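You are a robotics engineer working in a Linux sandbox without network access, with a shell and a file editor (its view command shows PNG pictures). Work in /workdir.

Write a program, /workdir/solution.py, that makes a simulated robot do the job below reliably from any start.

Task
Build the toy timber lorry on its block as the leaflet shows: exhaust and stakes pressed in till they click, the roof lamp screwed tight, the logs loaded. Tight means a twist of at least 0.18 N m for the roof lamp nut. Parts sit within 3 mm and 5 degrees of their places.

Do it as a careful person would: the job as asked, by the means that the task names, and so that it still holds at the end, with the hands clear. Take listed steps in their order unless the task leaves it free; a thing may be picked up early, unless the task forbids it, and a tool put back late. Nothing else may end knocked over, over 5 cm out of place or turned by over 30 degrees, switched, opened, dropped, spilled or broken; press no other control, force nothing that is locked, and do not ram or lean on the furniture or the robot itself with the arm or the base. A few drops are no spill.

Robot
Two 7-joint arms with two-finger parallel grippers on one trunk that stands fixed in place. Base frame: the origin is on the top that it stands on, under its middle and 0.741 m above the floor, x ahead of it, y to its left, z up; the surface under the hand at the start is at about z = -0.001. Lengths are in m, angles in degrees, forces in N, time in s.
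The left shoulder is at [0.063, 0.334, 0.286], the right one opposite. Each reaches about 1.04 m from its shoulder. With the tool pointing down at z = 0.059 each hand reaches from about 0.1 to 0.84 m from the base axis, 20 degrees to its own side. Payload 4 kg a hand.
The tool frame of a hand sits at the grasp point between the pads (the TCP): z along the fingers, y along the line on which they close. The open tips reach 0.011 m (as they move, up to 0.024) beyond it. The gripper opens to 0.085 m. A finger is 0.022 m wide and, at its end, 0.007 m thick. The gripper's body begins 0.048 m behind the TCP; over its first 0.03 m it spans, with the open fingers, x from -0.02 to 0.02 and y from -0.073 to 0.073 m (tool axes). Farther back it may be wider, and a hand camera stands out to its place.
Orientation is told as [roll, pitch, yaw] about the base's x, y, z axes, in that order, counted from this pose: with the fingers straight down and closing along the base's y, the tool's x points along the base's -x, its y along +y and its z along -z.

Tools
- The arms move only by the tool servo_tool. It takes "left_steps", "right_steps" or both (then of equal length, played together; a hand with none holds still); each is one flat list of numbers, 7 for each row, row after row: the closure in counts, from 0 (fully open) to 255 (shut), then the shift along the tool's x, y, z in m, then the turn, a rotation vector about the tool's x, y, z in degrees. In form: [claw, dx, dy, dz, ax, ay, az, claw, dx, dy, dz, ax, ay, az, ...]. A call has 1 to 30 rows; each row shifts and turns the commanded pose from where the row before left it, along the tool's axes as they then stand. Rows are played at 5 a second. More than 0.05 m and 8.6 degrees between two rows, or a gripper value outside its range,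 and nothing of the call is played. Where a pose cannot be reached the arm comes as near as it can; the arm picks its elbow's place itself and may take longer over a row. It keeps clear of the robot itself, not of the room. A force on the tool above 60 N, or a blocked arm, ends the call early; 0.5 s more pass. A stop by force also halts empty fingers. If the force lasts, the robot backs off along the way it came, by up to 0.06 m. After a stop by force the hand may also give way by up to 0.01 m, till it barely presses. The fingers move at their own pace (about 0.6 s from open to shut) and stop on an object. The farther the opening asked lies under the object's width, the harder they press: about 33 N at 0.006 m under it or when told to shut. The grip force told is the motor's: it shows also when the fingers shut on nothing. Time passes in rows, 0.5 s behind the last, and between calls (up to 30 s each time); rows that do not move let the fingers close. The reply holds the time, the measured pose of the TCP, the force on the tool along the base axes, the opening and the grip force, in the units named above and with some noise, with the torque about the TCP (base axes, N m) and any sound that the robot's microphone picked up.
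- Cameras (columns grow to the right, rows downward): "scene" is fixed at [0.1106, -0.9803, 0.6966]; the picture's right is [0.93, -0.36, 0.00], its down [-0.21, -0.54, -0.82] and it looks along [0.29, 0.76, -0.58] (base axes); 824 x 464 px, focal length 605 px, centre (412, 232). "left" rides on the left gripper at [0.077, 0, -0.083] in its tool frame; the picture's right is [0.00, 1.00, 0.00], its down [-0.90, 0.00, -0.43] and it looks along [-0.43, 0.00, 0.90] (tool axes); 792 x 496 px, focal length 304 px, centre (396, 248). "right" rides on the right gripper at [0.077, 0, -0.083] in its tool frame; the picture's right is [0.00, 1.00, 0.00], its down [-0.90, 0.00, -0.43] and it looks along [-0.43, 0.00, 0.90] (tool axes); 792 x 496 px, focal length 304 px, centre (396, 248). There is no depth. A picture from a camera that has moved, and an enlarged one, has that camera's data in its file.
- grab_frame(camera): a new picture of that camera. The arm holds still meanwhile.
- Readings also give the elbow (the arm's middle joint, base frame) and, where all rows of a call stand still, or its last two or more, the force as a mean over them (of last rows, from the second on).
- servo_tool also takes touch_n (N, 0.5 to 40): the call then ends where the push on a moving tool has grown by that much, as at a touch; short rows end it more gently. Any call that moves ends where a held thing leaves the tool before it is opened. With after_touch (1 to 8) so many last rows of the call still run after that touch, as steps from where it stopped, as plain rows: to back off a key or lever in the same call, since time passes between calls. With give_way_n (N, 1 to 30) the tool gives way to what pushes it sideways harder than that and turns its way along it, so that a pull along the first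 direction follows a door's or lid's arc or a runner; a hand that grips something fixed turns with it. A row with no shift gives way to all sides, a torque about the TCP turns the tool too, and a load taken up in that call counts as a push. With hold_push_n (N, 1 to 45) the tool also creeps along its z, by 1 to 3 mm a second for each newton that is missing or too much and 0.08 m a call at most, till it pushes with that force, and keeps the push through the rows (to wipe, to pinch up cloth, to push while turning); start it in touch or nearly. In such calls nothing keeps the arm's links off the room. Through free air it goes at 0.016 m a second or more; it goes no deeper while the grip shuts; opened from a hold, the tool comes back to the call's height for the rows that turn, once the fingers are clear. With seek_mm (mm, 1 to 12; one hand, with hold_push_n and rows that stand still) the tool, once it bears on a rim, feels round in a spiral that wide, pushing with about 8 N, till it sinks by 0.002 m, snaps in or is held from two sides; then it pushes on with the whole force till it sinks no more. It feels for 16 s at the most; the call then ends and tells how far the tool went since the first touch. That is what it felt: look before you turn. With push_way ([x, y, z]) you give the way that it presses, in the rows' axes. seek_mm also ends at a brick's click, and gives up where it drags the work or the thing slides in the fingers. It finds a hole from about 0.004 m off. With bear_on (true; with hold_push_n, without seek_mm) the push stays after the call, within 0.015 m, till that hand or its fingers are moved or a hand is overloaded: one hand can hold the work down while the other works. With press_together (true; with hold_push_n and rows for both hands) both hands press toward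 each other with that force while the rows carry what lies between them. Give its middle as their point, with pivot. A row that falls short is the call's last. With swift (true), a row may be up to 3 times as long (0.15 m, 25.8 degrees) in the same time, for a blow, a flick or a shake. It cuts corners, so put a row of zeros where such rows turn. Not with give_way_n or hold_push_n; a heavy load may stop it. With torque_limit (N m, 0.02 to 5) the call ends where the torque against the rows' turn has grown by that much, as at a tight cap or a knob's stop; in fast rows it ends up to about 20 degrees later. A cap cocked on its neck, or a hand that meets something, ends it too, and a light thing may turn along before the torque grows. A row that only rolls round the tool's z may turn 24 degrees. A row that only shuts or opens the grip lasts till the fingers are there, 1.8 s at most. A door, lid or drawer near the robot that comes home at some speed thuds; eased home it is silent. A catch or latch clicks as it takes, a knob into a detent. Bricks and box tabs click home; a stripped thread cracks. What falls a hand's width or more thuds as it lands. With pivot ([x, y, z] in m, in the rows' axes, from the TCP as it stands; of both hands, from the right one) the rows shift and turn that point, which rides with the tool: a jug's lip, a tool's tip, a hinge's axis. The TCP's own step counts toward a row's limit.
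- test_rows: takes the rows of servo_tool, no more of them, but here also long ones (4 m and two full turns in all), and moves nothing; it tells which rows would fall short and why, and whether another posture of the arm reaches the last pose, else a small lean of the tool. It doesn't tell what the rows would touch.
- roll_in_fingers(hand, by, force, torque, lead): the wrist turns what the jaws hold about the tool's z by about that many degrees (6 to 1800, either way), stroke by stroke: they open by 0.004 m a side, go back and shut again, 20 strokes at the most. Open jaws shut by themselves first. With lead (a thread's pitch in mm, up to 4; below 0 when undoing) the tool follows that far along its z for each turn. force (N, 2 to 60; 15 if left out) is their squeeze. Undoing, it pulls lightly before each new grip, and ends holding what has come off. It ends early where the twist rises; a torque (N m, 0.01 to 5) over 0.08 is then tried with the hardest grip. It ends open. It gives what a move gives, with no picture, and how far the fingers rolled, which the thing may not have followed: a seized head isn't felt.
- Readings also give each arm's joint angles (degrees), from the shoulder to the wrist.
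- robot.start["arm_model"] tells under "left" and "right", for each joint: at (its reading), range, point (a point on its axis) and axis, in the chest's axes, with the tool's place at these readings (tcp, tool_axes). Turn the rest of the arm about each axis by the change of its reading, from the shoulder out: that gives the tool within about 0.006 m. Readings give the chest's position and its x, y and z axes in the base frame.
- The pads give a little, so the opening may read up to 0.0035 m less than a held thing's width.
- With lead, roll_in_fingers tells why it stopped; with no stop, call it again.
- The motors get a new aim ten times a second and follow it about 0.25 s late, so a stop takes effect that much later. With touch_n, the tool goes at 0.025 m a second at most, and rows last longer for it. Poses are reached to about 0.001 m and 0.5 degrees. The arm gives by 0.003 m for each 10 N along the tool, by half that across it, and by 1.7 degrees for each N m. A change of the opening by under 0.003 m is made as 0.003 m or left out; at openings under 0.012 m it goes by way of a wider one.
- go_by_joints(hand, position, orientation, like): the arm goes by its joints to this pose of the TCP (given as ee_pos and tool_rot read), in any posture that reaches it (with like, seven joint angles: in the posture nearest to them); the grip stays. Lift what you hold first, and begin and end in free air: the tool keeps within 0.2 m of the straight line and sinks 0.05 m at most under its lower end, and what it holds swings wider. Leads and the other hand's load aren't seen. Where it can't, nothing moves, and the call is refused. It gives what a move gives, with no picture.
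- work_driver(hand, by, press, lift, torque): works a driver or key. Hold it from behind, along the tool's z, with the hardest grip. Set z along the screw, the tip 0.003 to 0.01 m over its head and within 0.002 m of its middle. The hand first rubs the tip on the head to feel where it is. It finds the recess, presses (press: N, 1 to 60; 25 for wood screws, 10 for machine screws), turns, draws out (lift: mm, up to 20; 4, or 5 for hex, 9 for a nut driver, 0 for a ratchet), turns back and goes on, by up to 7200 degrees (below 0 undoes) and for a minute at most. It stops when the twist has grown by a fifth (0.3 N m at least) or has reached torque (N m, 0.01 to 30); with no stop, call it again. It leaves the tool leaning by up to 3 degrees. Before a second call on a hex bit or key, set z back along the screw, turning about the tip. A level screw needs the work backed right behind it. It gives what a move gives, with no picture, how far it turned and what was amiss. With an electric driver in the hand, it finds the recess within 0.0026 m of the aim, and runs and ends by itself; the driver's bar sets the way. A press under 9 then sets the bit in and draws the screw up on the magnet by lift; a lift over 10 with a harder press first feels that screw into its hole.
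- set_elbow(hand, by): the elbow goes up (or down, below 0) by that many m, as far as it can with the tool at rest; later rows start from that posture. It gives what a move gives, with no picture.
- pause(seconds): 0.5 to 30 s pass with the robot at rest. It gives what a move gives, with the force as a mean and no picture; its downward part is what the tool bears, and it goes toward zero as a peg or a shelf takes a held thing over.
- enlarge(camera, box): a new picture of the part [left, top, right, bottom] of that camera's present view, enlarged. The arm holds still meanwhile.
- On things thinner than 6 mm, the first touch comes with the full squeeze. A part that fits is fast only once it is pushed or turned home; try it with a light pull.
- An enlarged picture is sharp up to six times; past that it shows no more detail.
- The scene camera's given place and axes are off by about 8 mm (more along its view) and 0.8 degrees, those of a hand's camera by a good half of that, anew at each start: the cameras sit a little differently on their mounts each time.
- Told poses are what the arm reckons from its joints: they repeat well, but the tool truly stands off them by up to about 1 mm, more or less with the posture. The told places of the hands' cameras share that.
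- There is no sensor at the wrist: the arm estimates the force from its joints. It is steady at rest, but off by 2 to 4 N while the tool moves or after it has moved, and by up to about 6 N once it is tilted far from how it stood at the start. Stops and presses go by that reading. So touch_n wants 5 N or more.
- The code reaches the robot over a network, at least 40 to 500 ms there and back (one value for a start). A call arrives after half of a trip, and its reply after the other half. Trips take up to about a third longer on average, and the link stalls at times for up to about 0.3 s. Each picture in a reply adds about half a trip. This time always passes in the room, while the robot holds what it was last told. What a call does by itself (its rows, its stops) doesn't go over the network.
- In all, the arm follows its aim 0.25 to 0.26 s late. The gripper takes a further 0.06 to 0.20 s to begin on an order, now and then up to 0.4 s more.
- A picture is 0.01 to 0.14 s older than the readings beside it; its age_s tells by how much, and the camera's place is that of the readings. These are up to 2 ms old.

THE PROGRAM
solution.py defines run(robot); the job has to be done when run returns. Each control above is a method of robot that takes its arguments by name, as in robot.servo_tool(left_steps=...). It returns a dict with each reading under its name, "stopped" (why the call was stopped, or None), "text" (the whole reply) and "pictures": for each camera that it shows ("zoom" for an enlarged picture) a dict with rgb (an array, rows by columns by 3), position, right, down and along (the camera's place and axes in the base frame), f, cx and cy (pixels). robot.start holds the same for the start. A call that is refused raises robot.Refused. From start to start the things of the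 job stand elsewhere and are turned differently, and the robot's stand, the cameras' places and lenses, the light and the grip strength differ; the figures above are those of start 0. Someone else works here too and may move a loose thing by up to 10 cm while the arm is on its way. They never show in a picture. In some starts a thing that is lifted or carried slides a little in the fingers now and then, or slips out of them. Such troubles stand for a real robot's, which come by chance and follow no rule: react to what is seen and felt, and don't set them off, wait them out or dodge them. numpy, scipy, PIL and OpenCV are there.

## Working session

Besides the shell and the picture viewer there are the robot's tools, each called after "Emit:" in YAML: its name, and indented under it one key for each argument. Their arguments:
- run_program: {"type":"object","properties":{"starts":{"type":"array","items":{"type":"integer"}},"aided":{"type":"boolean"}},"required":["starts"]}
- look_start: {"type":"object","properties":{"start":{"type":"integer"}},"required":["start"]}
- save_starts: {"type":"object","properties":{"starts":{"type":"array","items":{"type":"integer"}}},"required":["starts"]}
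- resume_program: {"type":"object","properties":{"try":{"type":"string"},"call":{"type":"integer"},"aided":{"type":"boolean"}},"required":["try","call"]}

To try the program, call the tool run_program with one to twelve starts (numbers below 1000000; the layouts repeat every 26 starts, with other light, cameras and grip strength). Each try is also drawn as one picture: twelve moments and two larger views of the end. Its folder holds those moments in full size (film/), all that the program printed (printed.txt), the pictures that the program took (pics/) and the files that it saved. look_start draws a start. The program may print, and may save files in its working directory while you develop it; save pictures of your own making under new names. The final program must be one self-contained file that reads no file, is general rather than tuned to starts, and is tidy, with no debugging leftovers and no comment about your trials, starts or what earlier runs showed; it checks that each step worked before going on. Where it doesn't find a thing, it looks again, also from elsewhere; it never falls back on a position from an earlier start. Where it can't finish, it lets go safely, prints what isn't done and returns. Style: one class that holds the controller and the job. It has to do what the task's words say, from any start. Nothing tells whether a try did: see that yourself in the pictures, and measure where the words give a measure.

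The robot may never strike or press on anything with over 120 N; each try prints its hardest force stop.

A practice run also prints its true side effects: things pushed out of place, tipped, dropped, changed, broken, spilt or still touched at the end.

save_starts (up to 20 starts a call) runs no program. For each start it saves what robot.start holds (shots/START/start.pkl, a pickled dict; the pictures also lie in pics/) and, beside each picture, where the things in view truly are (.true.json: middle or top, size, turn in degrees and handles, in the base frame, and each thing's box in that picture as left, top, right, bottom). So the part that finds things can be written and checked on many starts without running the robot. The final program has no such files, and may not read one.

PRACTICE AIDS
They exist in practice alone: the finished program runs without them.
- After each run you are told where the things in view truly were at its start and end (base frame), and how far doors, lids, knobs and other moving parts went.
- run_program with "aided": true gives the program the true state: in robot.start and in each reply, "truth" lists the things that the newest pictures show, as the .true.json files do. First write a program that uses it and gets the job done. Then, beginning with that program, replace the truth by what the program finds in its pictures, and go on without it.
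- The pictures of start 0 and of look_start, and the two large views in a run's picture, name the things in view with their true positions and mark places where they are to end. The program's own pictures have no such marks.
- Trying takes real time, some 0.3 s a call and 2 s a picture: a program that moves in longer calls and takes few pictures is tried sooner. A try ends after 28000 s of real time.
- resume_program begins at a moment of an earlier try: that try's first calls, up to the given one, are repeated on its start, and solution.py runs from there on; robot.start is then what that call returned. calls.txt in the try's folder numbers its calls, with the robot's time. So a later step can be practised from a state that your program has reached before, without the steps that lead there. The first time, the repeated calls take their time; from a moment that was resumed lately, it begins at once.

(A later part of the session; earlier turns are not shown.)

Emit:
run_program:
  starts: [0,2,4,5,6,10]
  aided: true

```text
start 0: the program ran to its end; ended at 1364 s after 723 calls; force stops 0; side effects: none; picture: runs/021_start0/film.png
truly, at the start (base frame, m): building block middle [0.346, -0.104, 0.029], turned 91.0 degrees; lorry underframe middle [0.488, -0.075, 0.059], turned -82.0 degrees; lorry wheel set middle [0.607, 0.366, 0.022], turned 43.0 degrees; lorry wheel set middle [0.18, 0.099, 0.028], turned -56.0 degrees; lorry wheel set middle [0.403, 0.329, 0.028], turned -8.0 degrees; lorry deck middle [0.197, -0.305, 0.01], turned 88.0 degrees; lorry bonnet middle [0.142, 0.196, 0.013], turned -77.0 degrees; lorry cab middle [0.308, 0.321, 0.036], turned -63.0 degrees; toy log middle [0.398, -0.34, 0.017], turned -82.0 degrees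; toy log middle [0.56, -0.275, 0.017], turned 78.0 degrees; toy log middle [0.407, -0.486, 0.017], turned -83.0 degrees; roof lamp nut middle [0.375, 0.144, 0.021], turned -66.0 degrees; yellow log stake middle [0.316, -0.286, 0.036], turned -82.0 degrees; yellow log stake middle [0.322, -0.329, 0.036], turned -82.0 degrees; yellow log stake middle [0.328, -0.373, 0.036], turned -82.0 degrees; yellow log stake middle [0.334, -0.416, 0.036], turned -82.0 degrees
truly, at the end (base frame, m): building block middle [0.346, -0.104, 0.029], turned 91.0 degrees; lorry underframe middle [0.346, -0.104, 0.089], turned 91.0 degrees; lorry wheel set middle [0.344, -0.022, 0.054], turned 90.0 degrees; lorry wheel set middle [0.347, -0.176, 0.054], turned -90.0 degrees; lorry wheel set middle [0.345, -0.074, 0.054], turned 91.0 degrees; lorry deck middle [0.346, -0.104, 0.072], turned 90.0 degrees; lorry bonnet middle [0.347, -0.2, 0.087], turned 90.0 degrees; lorry cab middle [0.347, -0.149, 0.1], turned 90.0 degrees; toy log middle [0.337, -0.047, 0.081], turned -90.0 degrees; toy log middle [0.354, -0.049, 0.081], turned -89.0 degrees; toy log middle [0.345, -0.047, 0.095], turned 91.0 degrees; roof lamp nut middle [0.346, -0.154, 0.139], turned -58.0 degrees; yellow log stake middle [0.323, -0.084, 0.088], turned -54.0 degrees; yellow log stake middle [0.369, -0.084, 0.088], turned -4.0 degrees; yellow log stake middle [0.322, -0.01, 0.088], turned 168.0 degrees; yellow log stake middle [0.368, -0.01, 0.088], turned 98.0 degrees
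The lorry is built and loaded.

start 2: the program ran to its end; ended at 1648 s after 608 calls; force stops 0; side effects: none; picture: runs/021_start2/film.png
truly, at the start (base frame, m): building block middle [0.329, -0.007, 0.023], turned -92.0 degrees; lorry underframe middle [0.434, -0.012, 0.053], turned 82.0 degrees; lorry wheel set middle [0.371, 0.177, 0.027], turned -50.0 degrees; lorry wheel set middle [0.412, 0.382, 0.027], turned -86.0 degrees; lorry wheel set middle [0.208, 0.341, 0.027], turned -174.0 degrees; lorry deck middle [0.222, -0.004, 0.014], turned -92.0 degrees; lorry bonnet middle [0.161, 0.169, 0.013], turned 12.0 degrees; lorry cab middle [0.476, 0.216, 0.031], turned -73.0 degrees; toy log middle [0.379, -0.381, 0.012], turned -33.0 degrees; toy log middle [0.122, -0.049, 0.002], turned 52.0 degrees; toy log middle [0.499, -0.291, 0.012], turned -130.0 degrees; roof lamp nut middle [0.267, 0.382, 0.016], turned -30.0 degrees; yellow log stake middle [0.244, -0.189, 0.031], turned -92.0 degrees; yellow log stake middle [0.243, -0.233, 0.031], turned -92.0 degrees; yellow log stake middle [0.242, -0.277, 0.031], turned -92.0 degrees; yellow log stake middle [0.24, -0.321, 0.031], turned -92.0 degrees
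truly, at the end (base frame, m): building block middle [0.329, -0.007, 0.023], turned -92.0 degrees; lorry underframe middle [0.329, -0.007, 0.083], turned -92.0 degrees; lorry wheel set middle [0.331, 0.065, 0.049], turned -92.0 degrees; lorry wheel set middle [0.327, -0.09, 0.049], turned -92.0 degrees; lorry wheel set middle [0.328, -0.038, 0.049], turned -92.0 degrees; lorry deck middle [0.329, -0.007, 0.066], turned -92.0 degrees; lorry bonnet middle [0.332, 0.089, 0.082], turned -92.0 degrees; lorry cab middle [0.33, 0.038, 0.095], turned -92.0 degrees; toy log middle [0.379, -0.381, 0.012], turned -33.0 degrees; toy log middle [0.122, -0.049, 0.002], turned 52.0 degrees; toy log middle [0.499, -0.291, 0.012], turned -130.0 degrees; roof lamp nut middle [0.331, 0.043, 0.134], turned 71.0 degrees; yellow log stake middle [0.351, -0.028, 0.083], turned 119.0 degrees; yellow log stake middle [0.305, -0.027, 0.083], turned -72.0 degrees; yellow log stake middle [0.349, -0.102, 0.083], turned -41.0 degrees; yellow log stake middle [0.302, -0.232, 0.029], turned 18.0 degrees
Not done: stake (the stake lies where no hand can grip it), log, log, log

start 4: the program ran to its end; ended at 1149 s after 607 calls; force stops 0; side effects: none; picture: runs/021_start4/film.png
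truly, at the start (base frame, m): building block middle [0.351, -0.181, 0.024], turned -75.0 degrees; lorry underframe middle [0.467, -0.151, 0.054], turned -75.0 degrees; lorry wheel set middle [0.15, -0.094, 0.023], turned -80.0 degrees; lorry wheel set middle [0.164, 0.043, 0.023], turned -73.0 degrees; lorry wheel set middle [0.261, 0.233, 0.023], turned 81.0 degrees; lorry deck middle [0.193, -0.281, 0.013], turned -100.0 degrees; lorry bonnet middle [0.38, 0.196, 0.019], turned -139.0 degrees; lorry cab middle [0.125, 0.212, 0.028], turned -79.0 degrees; toy log middle [0.368, -0.588, 0.013], turned -111.0 degrees; toy log middle [0.242, -0.481, 0.003], turned 90.0 degrees; toy log middle [0.475, -0.51, 0.013], turned -13.0 degrees; roof lamp nut middle [0.424, 0.031, 0.017], turned -162.0 degrees; yellow log stake middle [0.321, -0.381, 0.032], turned -75.0 degrees; yellow log stake middle [0.332, -0.423, 0.032], turned -75.0 degrees; yellow log stake middle [0.343, -0.466, 0.032], turned -75.0 degrees; yellow log stake middle [0.355, -0.508, 0.032], turned -75.0 degrees
truly, at the end (base frame, m): building block middle [0.351, -0.182, 0.024], turned -75.0 degrees; lorry underframe middle [0.351, -0.181, 0.084], turned -75.0 degrees; lorry wheel set middle [0.333, -0.112, 0.05], turned -76.0 degrees; lorry wheel set middle [0.359, -0.21, 0.05], turned -76.0 degrees; lorry wheel set middle [0.372, -0.261, 0.05], turned 105.0 degrees; lorry deck middle [0.351, -0.181, 0.067], turned -76.0 degrees; lorry bonnet middle [0.327, -0.088, 0.083], turned -76.0 degrees; lorry cab middle [0.34, -0.137, 0.096], turned -76.0 degrees; toy log middle [0.368, -0.588, 0.013], turned -111.0 degrees; toy log middle [0.242, -0.481, 0.003], turned 90.0 degrees; toy log middle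 [0.475, -0.51, 0.013], turned -13.0 degrees; roof lamp nut middle [0.338, -0.133, 0.135], turned 115.0 degrees; yellow log stake middle [0.378, -0.195, 0.084], turned -106.0 degrees; yellow log stake middle [0.368, -0.377, 0.011], turned -75.0 degrees; yellow log stake middle [0.334, -0.206, 0.084], turned 44.0 degrees; yellow log stake middle [0.397, -0.266, 0.084], turned -144.0 degrees
Not done: stake (it found no way there; nothing moved), log, log, log

start 5: the program ran to its end; ended at 1462 s after 676 calls; force stops 0; side effects: none; picture: runs/021_start5/film.png
truly, at the start (base frame, m): building block middle [0.313, 0.008, 0.029], turned -90.0 degrees; lorry underframe middle [0.454, 0.102, 0.059], turned 102.0 degrees; lorry wheel set middle [0.064, 0.228, 0.023], turned 144.0 degrees; lorry wheel set middle [0.35, 0.196, 0.033], turned 153.0 degrees; lorry wheel set middle [0.2, 0.434, 0.028], turned 154.0 degrees; lorry deck middle [0.146, -0.12, 0.017], turned 91.0 degrees; lorry bonnet middle [0.352, 0.394, 0.024], turned 124.0 degrees; lorry cab middle [0.599, 0.277, 0.027], turned 151.0 degrees; toy log middle [0.167, -0.371, 0.018], turned 91.0 degrees; toy log middle [0.346, -0.37, 0.018], turned 57.0 degrees; toy log middle [0.467, -0.22, 0.018], turned 74.0 degrees; roof lamp nut middle [0.286, 0.44, 0.017], turned 23.0 degrees; yellow log stake middle [0.232, -0.177, 0.037], turned -90.0 degrees; yellow log stake middle [0.232, -0.221, 0.037], turned -90.0 degrees; yellow log stake middle [0.232, -0.265, 0.037], turned -90.0 degrees; yellow log stake middle [0.232, -0.309, 0.037], turned -90.0 degrees
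truly, at the end (base frame, m): building block middle [0.313, 0.008, 0.029], turned -90.0 degrees; lorry underframe middle [0.313, 0.008, 0.089], turned -90.0 degrees; lorry wheel set middle [0.313, -0.075, 0.054], turned -90.0 degrees; lorry wheel set middle [0.313, 0.08, 0.054], turned -90.0 degrees; lorry wheel set middle [0.312, -0.022, 0.054], turned 89.0 degrees; lorry deck middle [0.313, 0.008, 0.072], turned -90.0 degrees; lorry bonnet middle [0.313, 0.104, 0.088], turned -90.0 degrees; lorry cab middle [0.313, 0.054, 0.101], turned -91.0 degrees; toy log middle [0.312, -0.049, 0.095], turned 90.0 degrees; toy log middle [0.303, -0.049, 0.082], turned -90.0 degrees; toy log middle [0.321, -0.049, 0.082], turned 90.0 degrees; roof lamp nut middle [0.313, 0.058, 0.14], turned 1.0 degrees; yellow log stake middle [0.335, -0.012, 0.089], turned 39.0 degrees; yellow log stake middle [0.289, -0.012, 0.089], turned -26.0 degrees; yellow log stake middle [0.335, -0.086, 0.089], turned 70.0 degrees; yellow log stake middle [0.289, -0.086, 0.089], turned -2.0 degrees
The lorry is built and loaded.

start 6: the program ran to its end; ended at 360 s after 180 calls; force stops 0; side effects: none; picture: runs/021_start6/film.png
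truly, at the start (base frame, m): building block middle [0.28, -0.163, 0.025], turned -73.0 degrees; lorry underframe middle [0.394, -0.127, 0.055], turned -73.0 degrees; lorry wheel set middle [0.216, 0.102, 0.028], turned -70.0 degrees; lorry wheel set middle [0.038, 0.186, 0.023], turned -101.0 degrees; lorry deck middle [0.15, -0.266, 0.015], turned 100.0 degrees; lorry bonnet middle [0.31, 0.04, 0.019], turned -7.0 degrees; lorry cab middle [0.434, 0.165, 0.022], turned 114.0 degrees; toy log middle [0.371, -0.532, 0.013], turned -10.0 degrees; toy log middle [0.254, -0.571, 0.013], turned -90.0 degrees; toy log middle [0.482, -0.377, 0.014], turned 97.0 degrees; roof lamp nut middle [0.382, 0.192, 0.01], turned -84.0 degrees; yellow log stake middle [0.258, -0.364, 0.032], turned -73.0 degrees; yellow log stake middle [0.272, -0.406, 0.032], turned -73.0 degrees; yellow log stake middle [0.285, -0.448, 0.032], turned -73.0 degrees; yellow log stake middle [0.298, -0.49, 0.032], turned -73.0 degrees; exhaust stack middle [0.321, 0.164, 0.045], turned -73.0 degrees
truly, at the end (base frame, m): building block middle [0.28, -0.163, 0.025], turned -73.0 degrees; lorry underframe middle [0.28, -0.163, 0.085], turned -73.0 degrees; lorry wheel set middle [0.182, 0.184, 0.028], turned 151.0 degrees; lorry wheel set middle [0.258, -0.095, 0.05], turned -72.0 degrees; lorry wheel set middle [0.038, 0.186, 0.023], turned -101.0 degrees; lorry deck middle [0.15, -0.266, 0.015], turned 100.0 degrees; lorry bonnet middle [0.31, 0.04, 0.019], turned -7.0 degrees; lorry cab middle [0.434, 0.165, 0.022], turned 114.0 degrees; toy log middle [0.371, -0.532, 0.013], turned -10.0 degrees; toy log middle [0.254, -0.571, 0.013], turned -90.0 degrees; toy log middle [0.482, -0.377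, 0.014], turned 97.0 degrees; roof lamp nut middle [0.382, 0.192, 0.01], turned -84.0 degrees; yellow log stake middle [0.258, -0.364, 0.032], turned -73.0 degrees; yellow log stake middle [0.272, -0.406, 0.032], turned -73.0 degrees; yellow log stake middle [0.285, -0.448, 0.032], turned -73.0 degrees; yellow log stake middle [0.298, -0.49, 0.032], turned -73.0 degrees
Not done: wheel set (it found no way there; nothing moved), wheel set, deck, exhaust, bonnet, cab, nut, stake, stake, stake, stake, log, log, log

start 10: the program ran to its end; ended at 1588 s after 733 calls; force stops 0; side effects: none; picture: runs/021_start10/film.png
truly, at the start (base frame, m): building block middle [0.325, -0.176, 0.029], turned -83.0 degrees; lorry underframe middle [0.474, -0.103, 0.059], turned 98.0 degrees; lorry wheel set middle [0.247, 0.031, 0.033], turned -111.0 degrees; lorry wheel set middle [0.032, 0.07, 0.023], turned -132.0 degrees; lorry wheel set middle [0.293, 0.246, 0.027], turned -32.0 degrees; lorry deck middle [0.218, -0.189, 0.02], turned -83.0 degrees; lorry bonnet middle [0.135, -0.109, 0.019], turned 51.0 degrees; lorry cab middle [0.561, 0.145, 0.027], turned -3.0 degrees; toy log middle [0.484, -0.496, 0.018], turned -13.0 degrees; toy log middle [0.37, -0.552, 0.018], turned 160.0 degrees; roof lamp nut middle [0.501, 0.235, 0.012], turned 0.0 degrees; yellow log stake middle [0.268, -0.369, 0.037], turned -83.0 degrees; yellow log stake middle [0.273, -0.413, 0.037], turned -83.0 degrees; yellow log stake middle [0.279, -0.456, 0.037], turned -83.0 degrees; yellow log stake middle [0.284, -0.5, 0.037], turned -83.0 degrees; exhaust stack middle [0.423, 0.139, 0.05], turned -83.0 degrees
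truly, at the end (base frame, m): building block middle [0.325, -0.176, 0.029], turned -83.0 degrees; lorry underframe middle [0.325, -0.175, 0.089], turned -83.0 degrees; lorry wheel set middle [0.316, -0.104, 0.054], turned 98.0 degrees; lorry wheel set middle [0.329, -0.205, 0.054], turned 98.0 degrees; lorry wheel set middle [0.336, -0.257, 0.054], turned 98.0 degrees; lorry deck middle [0.325, -0.175, 0.072], turned -82.0 degrees; lorry bonnet middle [0.312, -0.08, 0.088], turned -82.0 degrees; lorry cab middle [0.319, -0.13, 0.101], turned -82.0 degrees; toy log middle [0.34, -0.23, 0.082], turned -82.0 degrees; toy log middle [0.332, -0.231, 0.096], turned 98.0 degrees; toy log middle [0.324, -0.233, 0.082], turned 98.0 degrees; roof lamp nut middle [0.318, -0.126, 0.14], turned 11.0 degrees; yellow log stake middle [0.35, -0.192, 0.089], turned 108.0 degrees; yellow log stake middle [0.305, -0.198, 0.089], turned 27.0 degrees; yellow log stake middle [0.36, -0.265, 0.089], turned -22.0 degrees; yellow log stake middle [0.315, -0.272, 0.089], turned 35.0 degrees
The lorry is built and loaded.
```

```bash
cd /workdir/dev; for s in 0 2 4 5 6 10; do echo "--- $s"; grep 'TROUBLE\|DROPPED\|Error\|ROLL\|put down\|by joints' ../runs/021_start$s/log.txt | cut -c1-230 | sed "s/\['right_.*//" | head -30; done
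```

```text
--- 0
[407 733s c55] ROLL (1.3 -0.4 2.0 | 0.9 0.0 179.8) 0.0445 -114.8 ['clock: 732.8', 'fingers rolled: 720.0', 'strokes: 5'] 
[410 795s c55] ROLL (1.9 0.3 5.4 | 0.6 -0.1 179.5) 0.0439 -113.9 ['clock: 794.9', 'fingers rolled: 720.0', 'strokes: 6'] 
[413 857s c55] ROLL (0.9 0.1 8.2 | 0.3 -0.4 179.6) 0.0439 -113.2 ['clock: 857.2', 'fingers rolled: 720.0', 'strokes: 6'] 
[416 871s c55] ROLL (0.2 -0.1 8.4 | 0.1 -0.0 -171.5) 0.0439 -120.3 ['clock: 870.7', 'fingers rolled: 2.0', 'strokes: 2', 'stopped: the twist at the wrist rose to the torque asked for'] 
[419 884s c55] ROLL (0.0 -0.4 8.7 | 0.1 0.2 -167.3) 0.0439 -123.9 ['clock: 883.7', 'fingers rolled: 2.0', 'strokes: 2', 'stopped: the twist at the wrist rose to the torque asked for'] 
--- 2
[354 673s c57] put down at (442.6 2.1 3.0 | 0.0 -0.0 138.4) tool (438.7 5.6 34.2 | 180.0 -15.0 -41.6)
[393 790s c67] ROLL (-0.6 -0.1 2.3 | 0.7 0.3 -179.6) 0.0445 -53.6 ['clock: 790.1', 'fingers rolled: 720.0', 'strokes: 5'] 
[396 852s c67] ROLL (-1.2 -0.6 6.2 | 0.4 -0.8 -179.4) 0.0445 -40.8 ['clock: 851.6', 'fingers rolled: 720.0', 'strokes: 6'] 
[399 913s c67] ROLL (-1.1 -0.2 6.3 | 0.3 -0.4 -178.6) 0.0445 -41.5 ['clock: 912.9', 'fingers rolled: 720.0', 'strokes: 6'] 
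[402 927s c67] ROLL (0.4 0.3 8.7 | 0.1 0.4 -169.8) 0.0445 -50.2 ['clock: 926.9', 'fingers rolled: 2.0', 'strokes: 2', 'stopped: the twist at the wrist rose to the torque asked for'] 
[405 940s c67] ROLL (0.1 0.0 7.8 | -0.1 0.1 -166.3) 0.0445 -53.1 ['clock: 940.4', 'fingers rolled: 2.0', 'strokes: 2', 'stopped: the twist at the wrist rose to the torque asked for'] 
[532 1139s c71] DROPPED stake [ 0.308 -0.222  0.13 ]
[541 1150s c72] TROUBLE the stake slipped out 
[547 1176s c148] TROUBLE the stake lies where no hand can grip it 
[553 1219s c226] TROUBLE the stake lies where no hand can grip it 
[559 1263s c303] TROUBLE the stake lies where no hand can grip it 
[565 1306s c380] TROUBLE the stake lies where no hand can grip it 
[571 1350s c459] TROUBLE the stake lies where no hand can grip it 
[577 1394s c539] TROUBLE the stake lies where no hand can grip it 
[583 1437s c620] TROUBLE the stake lies where no hand can grip it 
[589 1480s c699] TROUBLE the stake lies where no hand can grip it 
[595 1523s c783] TROUBLE the stake lies where no hand can grip it 
[601 1567s c861] TROUBLE the stake lies where no hand can grip it 
[607 1611s c941] TROUBLE the stake lies where no hand can grip it 
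--- 4
[256 463s c56] TROUBLE the fingers have not got the bonnet 
[267 476s c57] TROUBLE the bonnet is not where it was 
[376 696s c69] ROLL (-0.2 -0.1 2.2 | -0.1 -0.3 180.0) 0.0445 -170.2 ['clock: 696.2', 'fingers rolled: 720.0', 'strokes: 5'] 
[379 758s c69] ROLL (0.3 -0.6 5.3 | -0.1 -0.3 179.8) 0.044 -170.3 ['clock: 757.6', 'fingers rolled: 720.0', 'strokes: 5'] 
[382 819s c69] ROLL (0.9 -0.2 8.4 | -0.1 -0.3 179.6) 0.0445 -169.6 ['clock: 819.1', 'fingers rolled: 720.0', 'strokes: 5'] 
[385 842s c69] ROLL (-0.0 -0.2 7.6 | -0.2 0.0 14.5) 0.0445 -38.0 ['clock: 842.0', 'fingers rolled: 11.0', 'strokes: 2', 'stopped: the twist at the wrist rose to the torque asked for'] 
[388 855s c69] ROLL (-0.2 -0.2 7.6 | -0.4 0.0 16.4) 0.0445 -40.1 ['clock: 855.2', 'fingers rolled: 2.0', 'strokes: 2', 'stopped: the twist at the wrist rose to the torque asked for'] 
[443 926s c72] DROPPED stake [ 0.338 -0.37   0.106]
[462 951s c74] TROUBLE the stake slipped out 
[569 1111s c78] fly by joints False (np.float64(0.050891189832852464), np.float64(4.393125985901844))
[570 1112s c78] TROUBLE it found no way there; nothing moved 
[571 1113s c78] fly by joints False (np.float64(0.051897521145903534), np.float64(4.393125985901844))
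[572 1114s c78] TROUBLE it found no way there; nothing moved 
[573 1115s c78] fly by joints False (np.float64(0.051897521145903534), np.float64(4.393125985901844))
[574 1116s c78] TROUBLE it found no way there; nothing moved 
[575 1117s c79] fly by joints False (np.float64(0.051897521145903534), np.float64(4.393125985901844))
[576 1118s c79] TROUBLE it found no way there; nothing moved 
[577 1119s c79] fly by joints False (np.float64(0.051897521145903534), np.float64(4.393125985901844))
[578 1120s c79] TROUBLE it found no way there; nothing moved 
[579 1121s c79] fly by joints False (np.float64(0.051897521145903534), np.float64(4.393125985901844))
[580 1122s c79] TROUBLE it found no way there; nothing moved 
[581 1124s c80] fly by joints False (np.float64(0.051897521145903534), np.float64(4.393125985901844))
[582 1124s c80] TROUBLE it found no way there; nothing moved 
[583 1126s c80] fly by joints False (np.float64(0.051897521145903534), np.float64(4.393125985901844))
[584 1126s c80] TROUBLE it found no way there; nothing moved 
[585 1128s c80] fly by joints False (np.float64(0.051897521145903534), np.float64(4.393125985901844))
[586 1129s c80] TROUBLE it found no way there; nothing moved 
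[587 1130s c81] fly by joints False (np.float64(0.051897521145903534), np.float64(4.393125985901844))
[588 1131s c81] TROUBLE it found no way there; nothing moved 
[589 1132s c81] fly by joints False (np.float64(0.051897521145903534), np.float64(4.393125985901844))
--- 5
[118 256s c34] fly by joints True (np.float64(0.308188638544673), np.float64(126.1465885975878))
[123 272s c34] TROUBLE the wheel set is not to be seen in the hand 
[125 275s c34] put down at (392.5 185.4 31.9 | 0.0 0.0 59.8) tool (359.8 204.4 68.8 | -180.0 0.0 59.8)
[128 282s c35] put down at (431.8 0.2 31.9 | -0.0 -0.0 179.8) tool (431.7 -37.6 68.8 | 180.0 -0.0 179.8)
[131 290s c35] put down at (421.4 -119.7 31.9 | 0.0 0.0 -0.2) tool (421.6 -81.9 68.8 | -180.0 0.0 -0.2)
[134 298s c35] put down at (352.9 300.5 32.0 | 0.0 -10.0 59.8) tool (317.0 314.0 68.3 | -180.0 -10.0 59.8)
[223 493s c44] fly by joints False (np.float64(0.3237536957532932), np.float64(1.766335659389807))
[236 515s c45] put down at (431.8 0.9 9.0 | -0.0 0.0 -90.2) tool (431.7 -30.9 33.2 | 180.0 15.0 -90.2)
[404 859s c57] ROLL (-1.5 -0.4 3.2 | -0.5 -0.1 -179.9) 0.0445 44.6 ['clock: 858.7', 'fingers rolled: 720.0', 'strokes: 5'] 
[407 911s c57] ROLL (-0.1 -0.4 5.7 | -0.3 -0.2 -0.1) 0.0445 175.1 ['clock: 911.1', 'fingers rolled: 720.0', 'strokes: 5'] 
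[410 980s c57] ROLL (-0.6 -1.2 8.6 | -0.8 0.4 -58.8) 0.0445 128.3 ['clock: 979.8', 'fingers rolled: 682.0', 'strokes: 6', 'stopped: the twist at the wrist rose to the torque asked for'] 
[413 994s c57] ROLL (-0.5 -0.1 7.9 | -0.1 -0.1 -54.3) 0.0445 132.3 ['clock: 993.7', 'fingers rolled: 2.0', 'strokes: 2', 'stopped: the twist at the wrist rose to the torque asked for'] 
--- 6
[128 291s c38] TROUBLE the wheel set does not keep still 
[131 298s c39] fly by joints False (np.float64(0.2942580898117269), np.float64(84.35543398013094))
[132 299s c39] TROUBLE it found no way there; nothing moved 
[135 303s c40] fly by joints False (np.float64(0.20644387265028227), np.float64(155.37406144761374))
[136 304s c40] TROUBLE it found no way there; nothing moved 
[138 307s c41] fly by joints False (np.float64(0.29351717806094996), np.float64(85.33581212823663))
[139 308s c41] TROUBLE it found no way there; nothing moved 
[142 312s c41] fly by joints False (np.float64(0.2065795638091458), np.float64(155.37406144761374))
[143 313s c41] TROUBLE it found no way there; nothing moved 
[145 317s c42] fly by joints False (np.float64(0.29351717806094996), np.float64(85.33581212823663))
[146 318s c42] TROUBLE it found no way there; nothing moved 
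[149 322s c43] fly by joints False (np.float64(0.20667552739911238), np.float64(155.37406144761374))
[150 323s c43] TROUBLE it found no way there; nothing moved 
[152 326s c44] fly by joints False (np.float64(0.2941328074787539), np.float64(85.33581212823663))
[153 327s c44] TROUBLE it found no way there; nothing moved 
[156 331s c44] fly by joints False (np.float64(0.20732831109357927), np.float64(155.37406144761374))
[157 332s c44] TROUBLE it found no way there; nothing moved 
[159 335s c45] fly by joints False (np.float64(0.2940561966533321), np.float64(85.33581212823663))
[160 336s c45] TROUBLE it found no way there; nothing moved 
[163 340s c46] fly by joints False (np.float64(0.20732831109357927), np.float64(155.37406144761374))
[164 341s c46] TROUBLE it found no way there; nothing moved 
[166 345s c47] fly by joints False (np.float64(0.2940561966533321), np.float64(85.33581212823663))
[167 346s c47] TROUBLE it found no way there; nothing moved 
--- 10
[249 502s c42] fly by joints True (np.float64(0.14607376153010054), np.float64(48.01524160924942))
[250 505s c42] TROUBLE it found no way there; nothing moved 
[359 699s c50] put down at (426.4 -9.1 23.5 | -13.9 -90.0 -8.9) tool (428.9 -10.1 40.5 | 180.0 30.0 -22.9)
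[390 761s c63] put down at (412.1 -5.7 8.5 | 0.0 -0.0 127.1) tool (403.2 6.0 36.0 | 180.0 -60.0 -52.9)
[394 771s c63] put down at (358.1 103.5 8.6 | -0.0 0.0 -42.9) tool (369.5 92.9 35.9 | -179.5 -61.9 136.7)
[434 902s c70] ROLL (0.3 0.7 2.9 | -0.2 0.1 -0.2) 0.044 -40.4 ['clock: 902.1', 'fingers rolled: 720.0', 'strokes: 6'] 
[437 963s c70] ROLL (1.3 0.9 4.6 | 0.1 0.3 0.1) 0.044 -36.9 ['clock: 963.0', 'fingers rolled: 720.0', 'strokes: 6'] 
[440 1017s c70] ROLL (0.1 0.5 8.4 | -0.0 0.1 179.8) 0.044 -163.1 ['clock: 1017.0', 'fingers rolled: 720.0', 'strokes: 5'] 
[443 1040s c70] ROLL (0.2 0.8 8.6 | 0.3 0.1 8.7) 0.044 -25.7 ['clock: 1039.7', 'fingers rolled: 2.0', 'strokes: 2', 'stopped: the twist at the wrist rose to the torque asked for'] 
[446 1053s c70] ROLL (-0.5 0.0 7.7 | -0.1 -0.1 11.5) 0.044 -29.1 ['clock: 1053.2', 'fingers rolled: 2.0', 'strokes: 2', 'stopped: the twist at the wrist rose to the torque asked for'] 
```

```bash
cd /workdir/dev; sed -n '/^\[52[0-9] /,/^\[548 /p' ../runs/021_start2/log.txt | cut -c1-250 | head -40; echo; sed -n '/^\[56[0-9] /,/^\[573 /p' ../runs/021_start4/log.txt | cut -c1-330 | head -20;  sed -n '/^\[43[0-9] /,/^\[463 /p' ../runs/021_start4/log.txt | cut -c1-250 | head -20; echo; sed -n '/^\[24[0-9] /,/^\[268 /p' ../runs/021_start4/log.txt | cut -c1-250 | head -20
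```

```text
[522 1121s c71] refit stake (241.1 -322.0 5.1 | -0.0 -0.0 -91.6) share 0.97 colour 0.89 [(32, 0), (13, 0)] err [ 1.1 -1.  -0.9] yaw -180 tilt 0
[522 1121s c71] plan stake left 0.3 grip (0.0 0.0 49.0 | 180.0 0.0 180.0) pick (241.1 -322.0 54.1 | -180.0 -0.0 -141.6) put (302.3 -100.7 106.8 | 180.0 -0.5 48.1) 26
[525 1124s c71] refit stake (240.9 -321.5 5.2 | -0.0 -0.0 -91.6) share 0.96 colour 0.91 [(63, 0)] err [ 0.9 -0.5 -0.8] yaw -180 tilt 0
[525 1124s c71] plan stake left 0.3 grip (0.0 0.0 49.0 | 180.0 0.0 180.0) pick (240.9 -321.5 54.3 | -180.0 -0.0 -141.6) put (302.3 -100.7 106.8 | 180.0 -0.5 48.1) 26
[529 1132s c71] gripped stake width 11.5 of 12.0 off (0.2 0.2 -0.4 | 0.1 0.3 -0.0) 30.9
[532 1139s c71]   > servo_tool | stopped in row 20 (left hand): the held thing left the tool
[532 1139s c71] DROPPED stake [ 0.308 -0.222  0.13 ]
[537 1145s c71] found stake (305.7 -33.1 67.9 | 1.6 -0.3 5.9) False err [-2.4 -7.8 -0.1] yaw -102 tilt 0
[541 1150s c72] refit stake (304.9 -26.7 58.2 | 0.0 0.2 5.9) share 0.97 colour 0.00 [(15, 0), (7, 0)] err [-0.   0.3  0.2] yaw -102 tilt 0
[541 1150s c72] TROUBLE the stake slipped out 
[541 1150s c85] plan stake NONE
[544 1169s c85] refit stake (305.6 -26.2 59.4 | 0.1 0.4 5.9) share 0.96 colour 0.85 [(21, 0)] err [0.7 0.8 0.4] yaw -102 tilt 0
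[547 1176s c86] refit stake (305.0 -26.6 58.0 | 0.1 0.2 5.9) share 0.96 colour 0.86 [(38, 0)] err [0.1 0.4 0. ] yaw -102 tilt 0
[547 1176s c99] plan stake NONE
[547 1176s c110] plan stake NONE
[547 1176s c130] plan stake NONE
[547 1176s c148] plan stake NONE
[547 1176s c148] TROUBLE the stake lies where no hand can grip it 
[547 1176s c161] plan stake NONE
[550 1213s c162] refit stake (305.4 -26.3 58.9 | 0.1 0.3 5.9) share 0.95 colour 0.85 [(21, 0)] err [ 0.5  0.7 -0.1] yaw -102 tilt 0
[553 1219s c162] refit stake (305.2 -26.9 58.1 | 0.1 0.1 5.9) share 0.98 colour 0.84 [(40, 0)] err [0.3 0.1 0.1] yaw -102 tilt 0
[553 1219s c175] plan stake NONE
[553 1219s c187] plan stake NONE
[553 1219s c208] plan stake NONE
[553 1219s c226] plan stake NONE
[553 1219s c226] TROUBLE the stake lies where no hand can grip it 
[553 1219s c239] plan stake NONE
[556 1256s c239] refit stake (303.6 -28.2 54.1 | 0.3 0.3 5.9) share 0.92 colour 0.37 [(9, 0)] err [-1.3 -1.4 -3.9] yaw -102 tilt 0
[559 1263s c239] refit stake (304.9 -26.8 57.8 | -0.1 0.6 5.9) share 0.97 colour 0.87 [(30, 0)] err [ 0.1  0.3 -0.2] yaw -102 tilt 0
[559 1263s c253] plan stake NONE
[559 1263s c264] plan stake NONE
[559 1263s c285] plan stake NONE
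[559 1263s c303] plan stake NONE
[559 1263s c303] TROUBLE the stake lies where no hand can grip it 
[559 1263s c316] plan stake NONE
[562 1299s c317] refit stake (305.5 -26.1 59.5 | 0.2 0.3 5.9) share 0.96 colour 0.86 [(21, 0)] err [0.6 0.9 0.5] yaw -102 tilt 0
[565 1306s c317] refit stake (305.0 -26.7 58.0 | 0.2 0.1 5.9) share 0.99 colour 0.78 [(37, 0)] err [ 0.   0.2 -0. ] yaw -102 tilt 0
[565 1306s c330] plan stake NONE
[565 1306s c341] plan stake NONE
[565 1306s c362] plan stake NONE

[560 1084s c77]   > servo_tool | stopped in row 19 (right hand): TOUCH
[560 1084s c77]   down (0.9 -0.5 -0.4 | 0.0 -0.3 0.2) [2.0, -0.3, 2.9]
[561 1087s c77]   HEARD ['heard: snap']
[561 1087s c77]   press 25 (3.2 -0.8 1.0 | 0.3 -0.0 0.2) [0.9, 1.9, 23.8] heard: snap
[563 1090s c77] === STEP stake [-0.094  0.023  0.054]
[563 1090s c77] plan stake NONE
[566 1094s c77] refit stake (343.1 -384.7 10.0 | -180.0 90.0 -164.7) share 0.94 colour 0.75 [(40, 0)] err [-0.8 -1.1 -1. ] yaw 90 tilt 90
[569 1111s c78] fly by joints False (np.float64(0.050891189832852464), np.float64(4.393125985901844))
[570 1112s c78] TROUBLE it found no way there; nothing moved 
[570 1112s c78] plan stake NONE
[571 1113s c78] fly by joints False (np.float64(0.051897521145903534), np.float64(4.393125985901844))
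[572 1114s c78] TROUBLE it found no way there; nothing moved 
[572 1114s c78] plan stake NONE
[573 1115s c78] fly by joints False (np.float64(0.051897521145903534), np.float64(4.393125985901844))
[432 911s c71] refit stake (331.2 -423.9 5.5 | 0.0 0.0 -75.2) share 0.94 colour 0.84 [(31, 0), (13, 0)] err [-0.8 -0.9 -1.5] yaw 180 tilt 0
[432 911s c71] plan stake right 2.9 grip (0.0 0.0 49.0 | 180.0 0.0 180.0) pick (331.2 -423.9 54.5 | 180.0 -0.0 84.8) put (333.9 -206.7 107.8 | -180.0 -0.1 -75.3) 26
[436 915s c71] refit stake (332.1 -424.0 5.5 | 0.0 0.0 -75.2) share 0.97 colour 0.85 [(64, 0)] err [ 0.1 -1.  -1.5] yaw 180 tilt 0
[436 915s c71] plan stake right 2.9 grip (0.0 0.0 49.0 | 180.0 0.0 180.0) pick (332.1 -424.0 54.6 | -180.0 -0.0 84.8) put (333.9 -206.7 107.8 | -180.0 -0.1 -75.3) 26
[440 921s c71] gripped stake width 11.5 of 12.0 off (0.2 0.4 -0.1 | -0.0 -0.0 -0.2) 31.4
[443 926s c72]   > servo_tool | stopped in row 8 (right hand): the held thing left the tool
[443 926s c72] DROPPED stake [ 0.338 -0.37   0.106]
[448 932s c72] found stake (379.2 -374.8 3.0 | -2.8 3.7 -7.0) False err [12.9  3.2 16.9] yaw -112 tilt 90
[452 937s c72] refit stake (386.1 -381.3 4.6 | 0.0 -4.2 95.4) share 0.32 colour 0.51 [(-12, 0), (-13, 0)] err [18.2 -6.1 18.5] yaw -10 tilt 90
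[452 937s c72] found stake (357.4 -380.7 3.4 | 0.1 -1.1 0.0) False err [-11.1  -3.7  17.4] yaw -105 tilt 90
[455 940s c73] refit stake (347.1 -383.5 53.5 | -180.0 0.0 -126.3) share 0.20 colour 0.22 [(-26, 0), (-28, 0)] err [26.1 -2.5 -3.5] yaw 129 tilt 0
[458 944s c74] found stake (343.8 -384.3 9.4 | 88.3 85.5 103.5) False err [-0.1 -0.8 -1.6] yaw -1 tilt 90
[462 951s c74] refit stake (343.5 -384.3 10.0 | -0.0 90.0 15.2) share 0.97 colour 0.67 [(40, 0), (7, 0)] err [-0.4 -0.8 -1. ] yaw -90 tilt 90
[462 951s c74] TROUBLE the stake slipped out 
[462 951s c74] plan stake NONE
[462 951s c74] plan stake right 2.6 grip (0.0 0.0 49.0 | 180.0 0.0 0.0) pick (343.4 -465.1 54.5 | -180.0 -0.0 -15.2) put (333.9 -206.7 107.8 | 180.0 0.1 104.7) 26
[466 960s c74] refit stake (342.8 -466.6 5.4 | 0.0 -0.0 -75.2) share 0.97 colour 0.70 [(32, 0), (16, 0)] err [-0.2 -0.6 -1.6] yaw 180 tilt 0
[466 960s c75] plan stake right 2.6 grip (0.0 0.0 49.0 | 180.0 0.0 0.0) pick (342.8 -466.6 54.5 | 180.0 -0.0 -15.2) put (333.9 -206.7 107.8 | 180.0 0.1 104.7) 26
[469 963s c75] refit stake (342.6 -466.0 5.6 | -0.0 -0.0 -75.2) share 0.95 colour 0.78 [(61, 0)] err [-0.4  0.  -1.4] yaw 180 tilt 0
[469 963s c75] plan stake right 2.6 grip (0.0 0.0 49.0 | 180.0 0.0 0.0) pick (342.6 -466.0 54.7 | 180.0 -0.0 -15.2) put (333.9 -206.7 107.8 | 180.0 0.1 104.7) 26

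[247 447s c56] refit bonnet (379.7 195.3 3.7 | -0.0 -0.0 40.6) share 0.96 colour 0.82 [(98, 21), (74, 56), (68, 204), (68, 214), (54, 206)] err [ 0.3 -0.2 -1.4] yaw -0 tilt 0
[247 447s c56] plan bonnet right 2.0 grip (0.0 0.0 31.5 | 180.0 0.0 0.0) pick (379.7 195.3 35.2 | 180.0 -0.0 40.6) put (327.1 -88.6 100.2 | -179.4 0.1 104.8) 58
[250 453s c56] refit bonnet (379.4 195.0 3.7 | -0.0 -0.0 40.5) share 0.97 colour 0.81 [(184, 62)] err [-0.  -0.5 -1.4] yaw -0 tilt 0
[250 453s c56] plan bonnet right 0.4 grip (0.0 0.0 31.5 | 180.0 0.0 0.0) pick (379.4 195.0 35.3 | 180.0 -0.0 40.5) put (327.1 -88.6 100.2 | -179.4 0.1 104.8) 58
[254 460s c56] gripped bonnet width 0.0 of 43.9 off (-0.4 0.5 1.0 | -0.1 0.1 -0.2) 24.5
[256 463s c56] TROUBLE the fingers have not got the bonnet 
[256 463s c56] plan bonnet right 0.4 grip (0.0 0.0 31.5 | 180.0 0.0 0.0) pick (379.4 195.0 35.3 | 180.0 -0.0 40.5) put (327.1 -88.6 100.2 | -179.4 0.1 104.8) 58
[260 466s c56] refit bonnet (390.6 196.8 3.5 | 0.0 -0.0 41.3) share 0.03 colour 0.00 [(-109, 2615)] err [11.2  1.3 -1.6] yaw 0 tilt 0
[263 470s c56] found bonnet (305.9 130.7 4.9 | -0.0 -0.2 39.3) False err [ 0.5  0.1 -0.2] yaw 0 tilt 0
[267 476s c57] refit bonnet (306.1 131.1 4.0 | -0.0 -0.0 39.4) share 0.99 colour 0.84 [(50, 1), (44, 3), (49, 14), (35, 1), (35, 10)] err [ 0.7  0.6 -1.1] yaw 0 tilt 0
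[267 476s c57] TROUBLE the bonnet is not where it was 
[267 476s c57] plan bonnet right 0.4 grip (0.0 0.0 31.5 | 180.0 0.0 0.0) pick (306.1 131.2 35.5 | 180.0 -0.0 39.4) put (327.1 -88.6 100.2 | -179.4 0.1 104.8) 58
[271 481s c58] refit bonnet (306.0 130.1 3.8 | 0.0 0.0 39.2) share 0.94 colour 0.52 [(79, 1), (60, 3), (63, 38), (63, 42), (49, 37)] err [ 0.6 -0.4 -1.3] yaw 0 tilt 0
[274 485s c58] refit bonnet (305.6 130.1 3.7 | 0.0 -0.0 39.2) share 0.93 colour 0.62 [(170, 32), (130, 75), (128, 276), (128, 298), (100, 277)] err [ 0.2 -0.4 -1.4] yaw 0 tilt 0
[274 485s c58] plan bonnet right 0.4 grip (0.0 0.0 31.5 | 180.0 0.0 0.0) pick (305.6 130.1 35.2 | -180.0 -0.0 39.2) put (327.1 -88.6 100.2 | -179.4 0.1 104.8) 58
[278 490s c59] refit bonnet (305.5 130.4 3.9 | 0.0 -0.0 39.3) share 0.95 colour 0.66 [(163, 29)] err [ 0.1 -0.1 -1.2] yaw 0 tilt 0
[278 490s c59] plan bonnet right 0.4 grip (0.0 0.0 31.5 | 180.0 0.0 0.0) pick (305.6 130.4 35.4 | -180.0 -0.0 39.3) put (327.1 -88.6 100.2 | -179.4 0.1 104.8) 58
[282 497s c59] gripped bonnet width 44.0 of 43.9 off (-0.0 -0.3 0.1 | 0.1 0.3 -0.0) 32.0
[287 505s c59] in hand bonnet (0.0 -0.2 -0.2 | -0.2 -0.3 0.1) 0.98
[287 505s c59] lorry (-1.4 0.5 -0.8 | 0.0 0.1 -0.1) 0.79
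```

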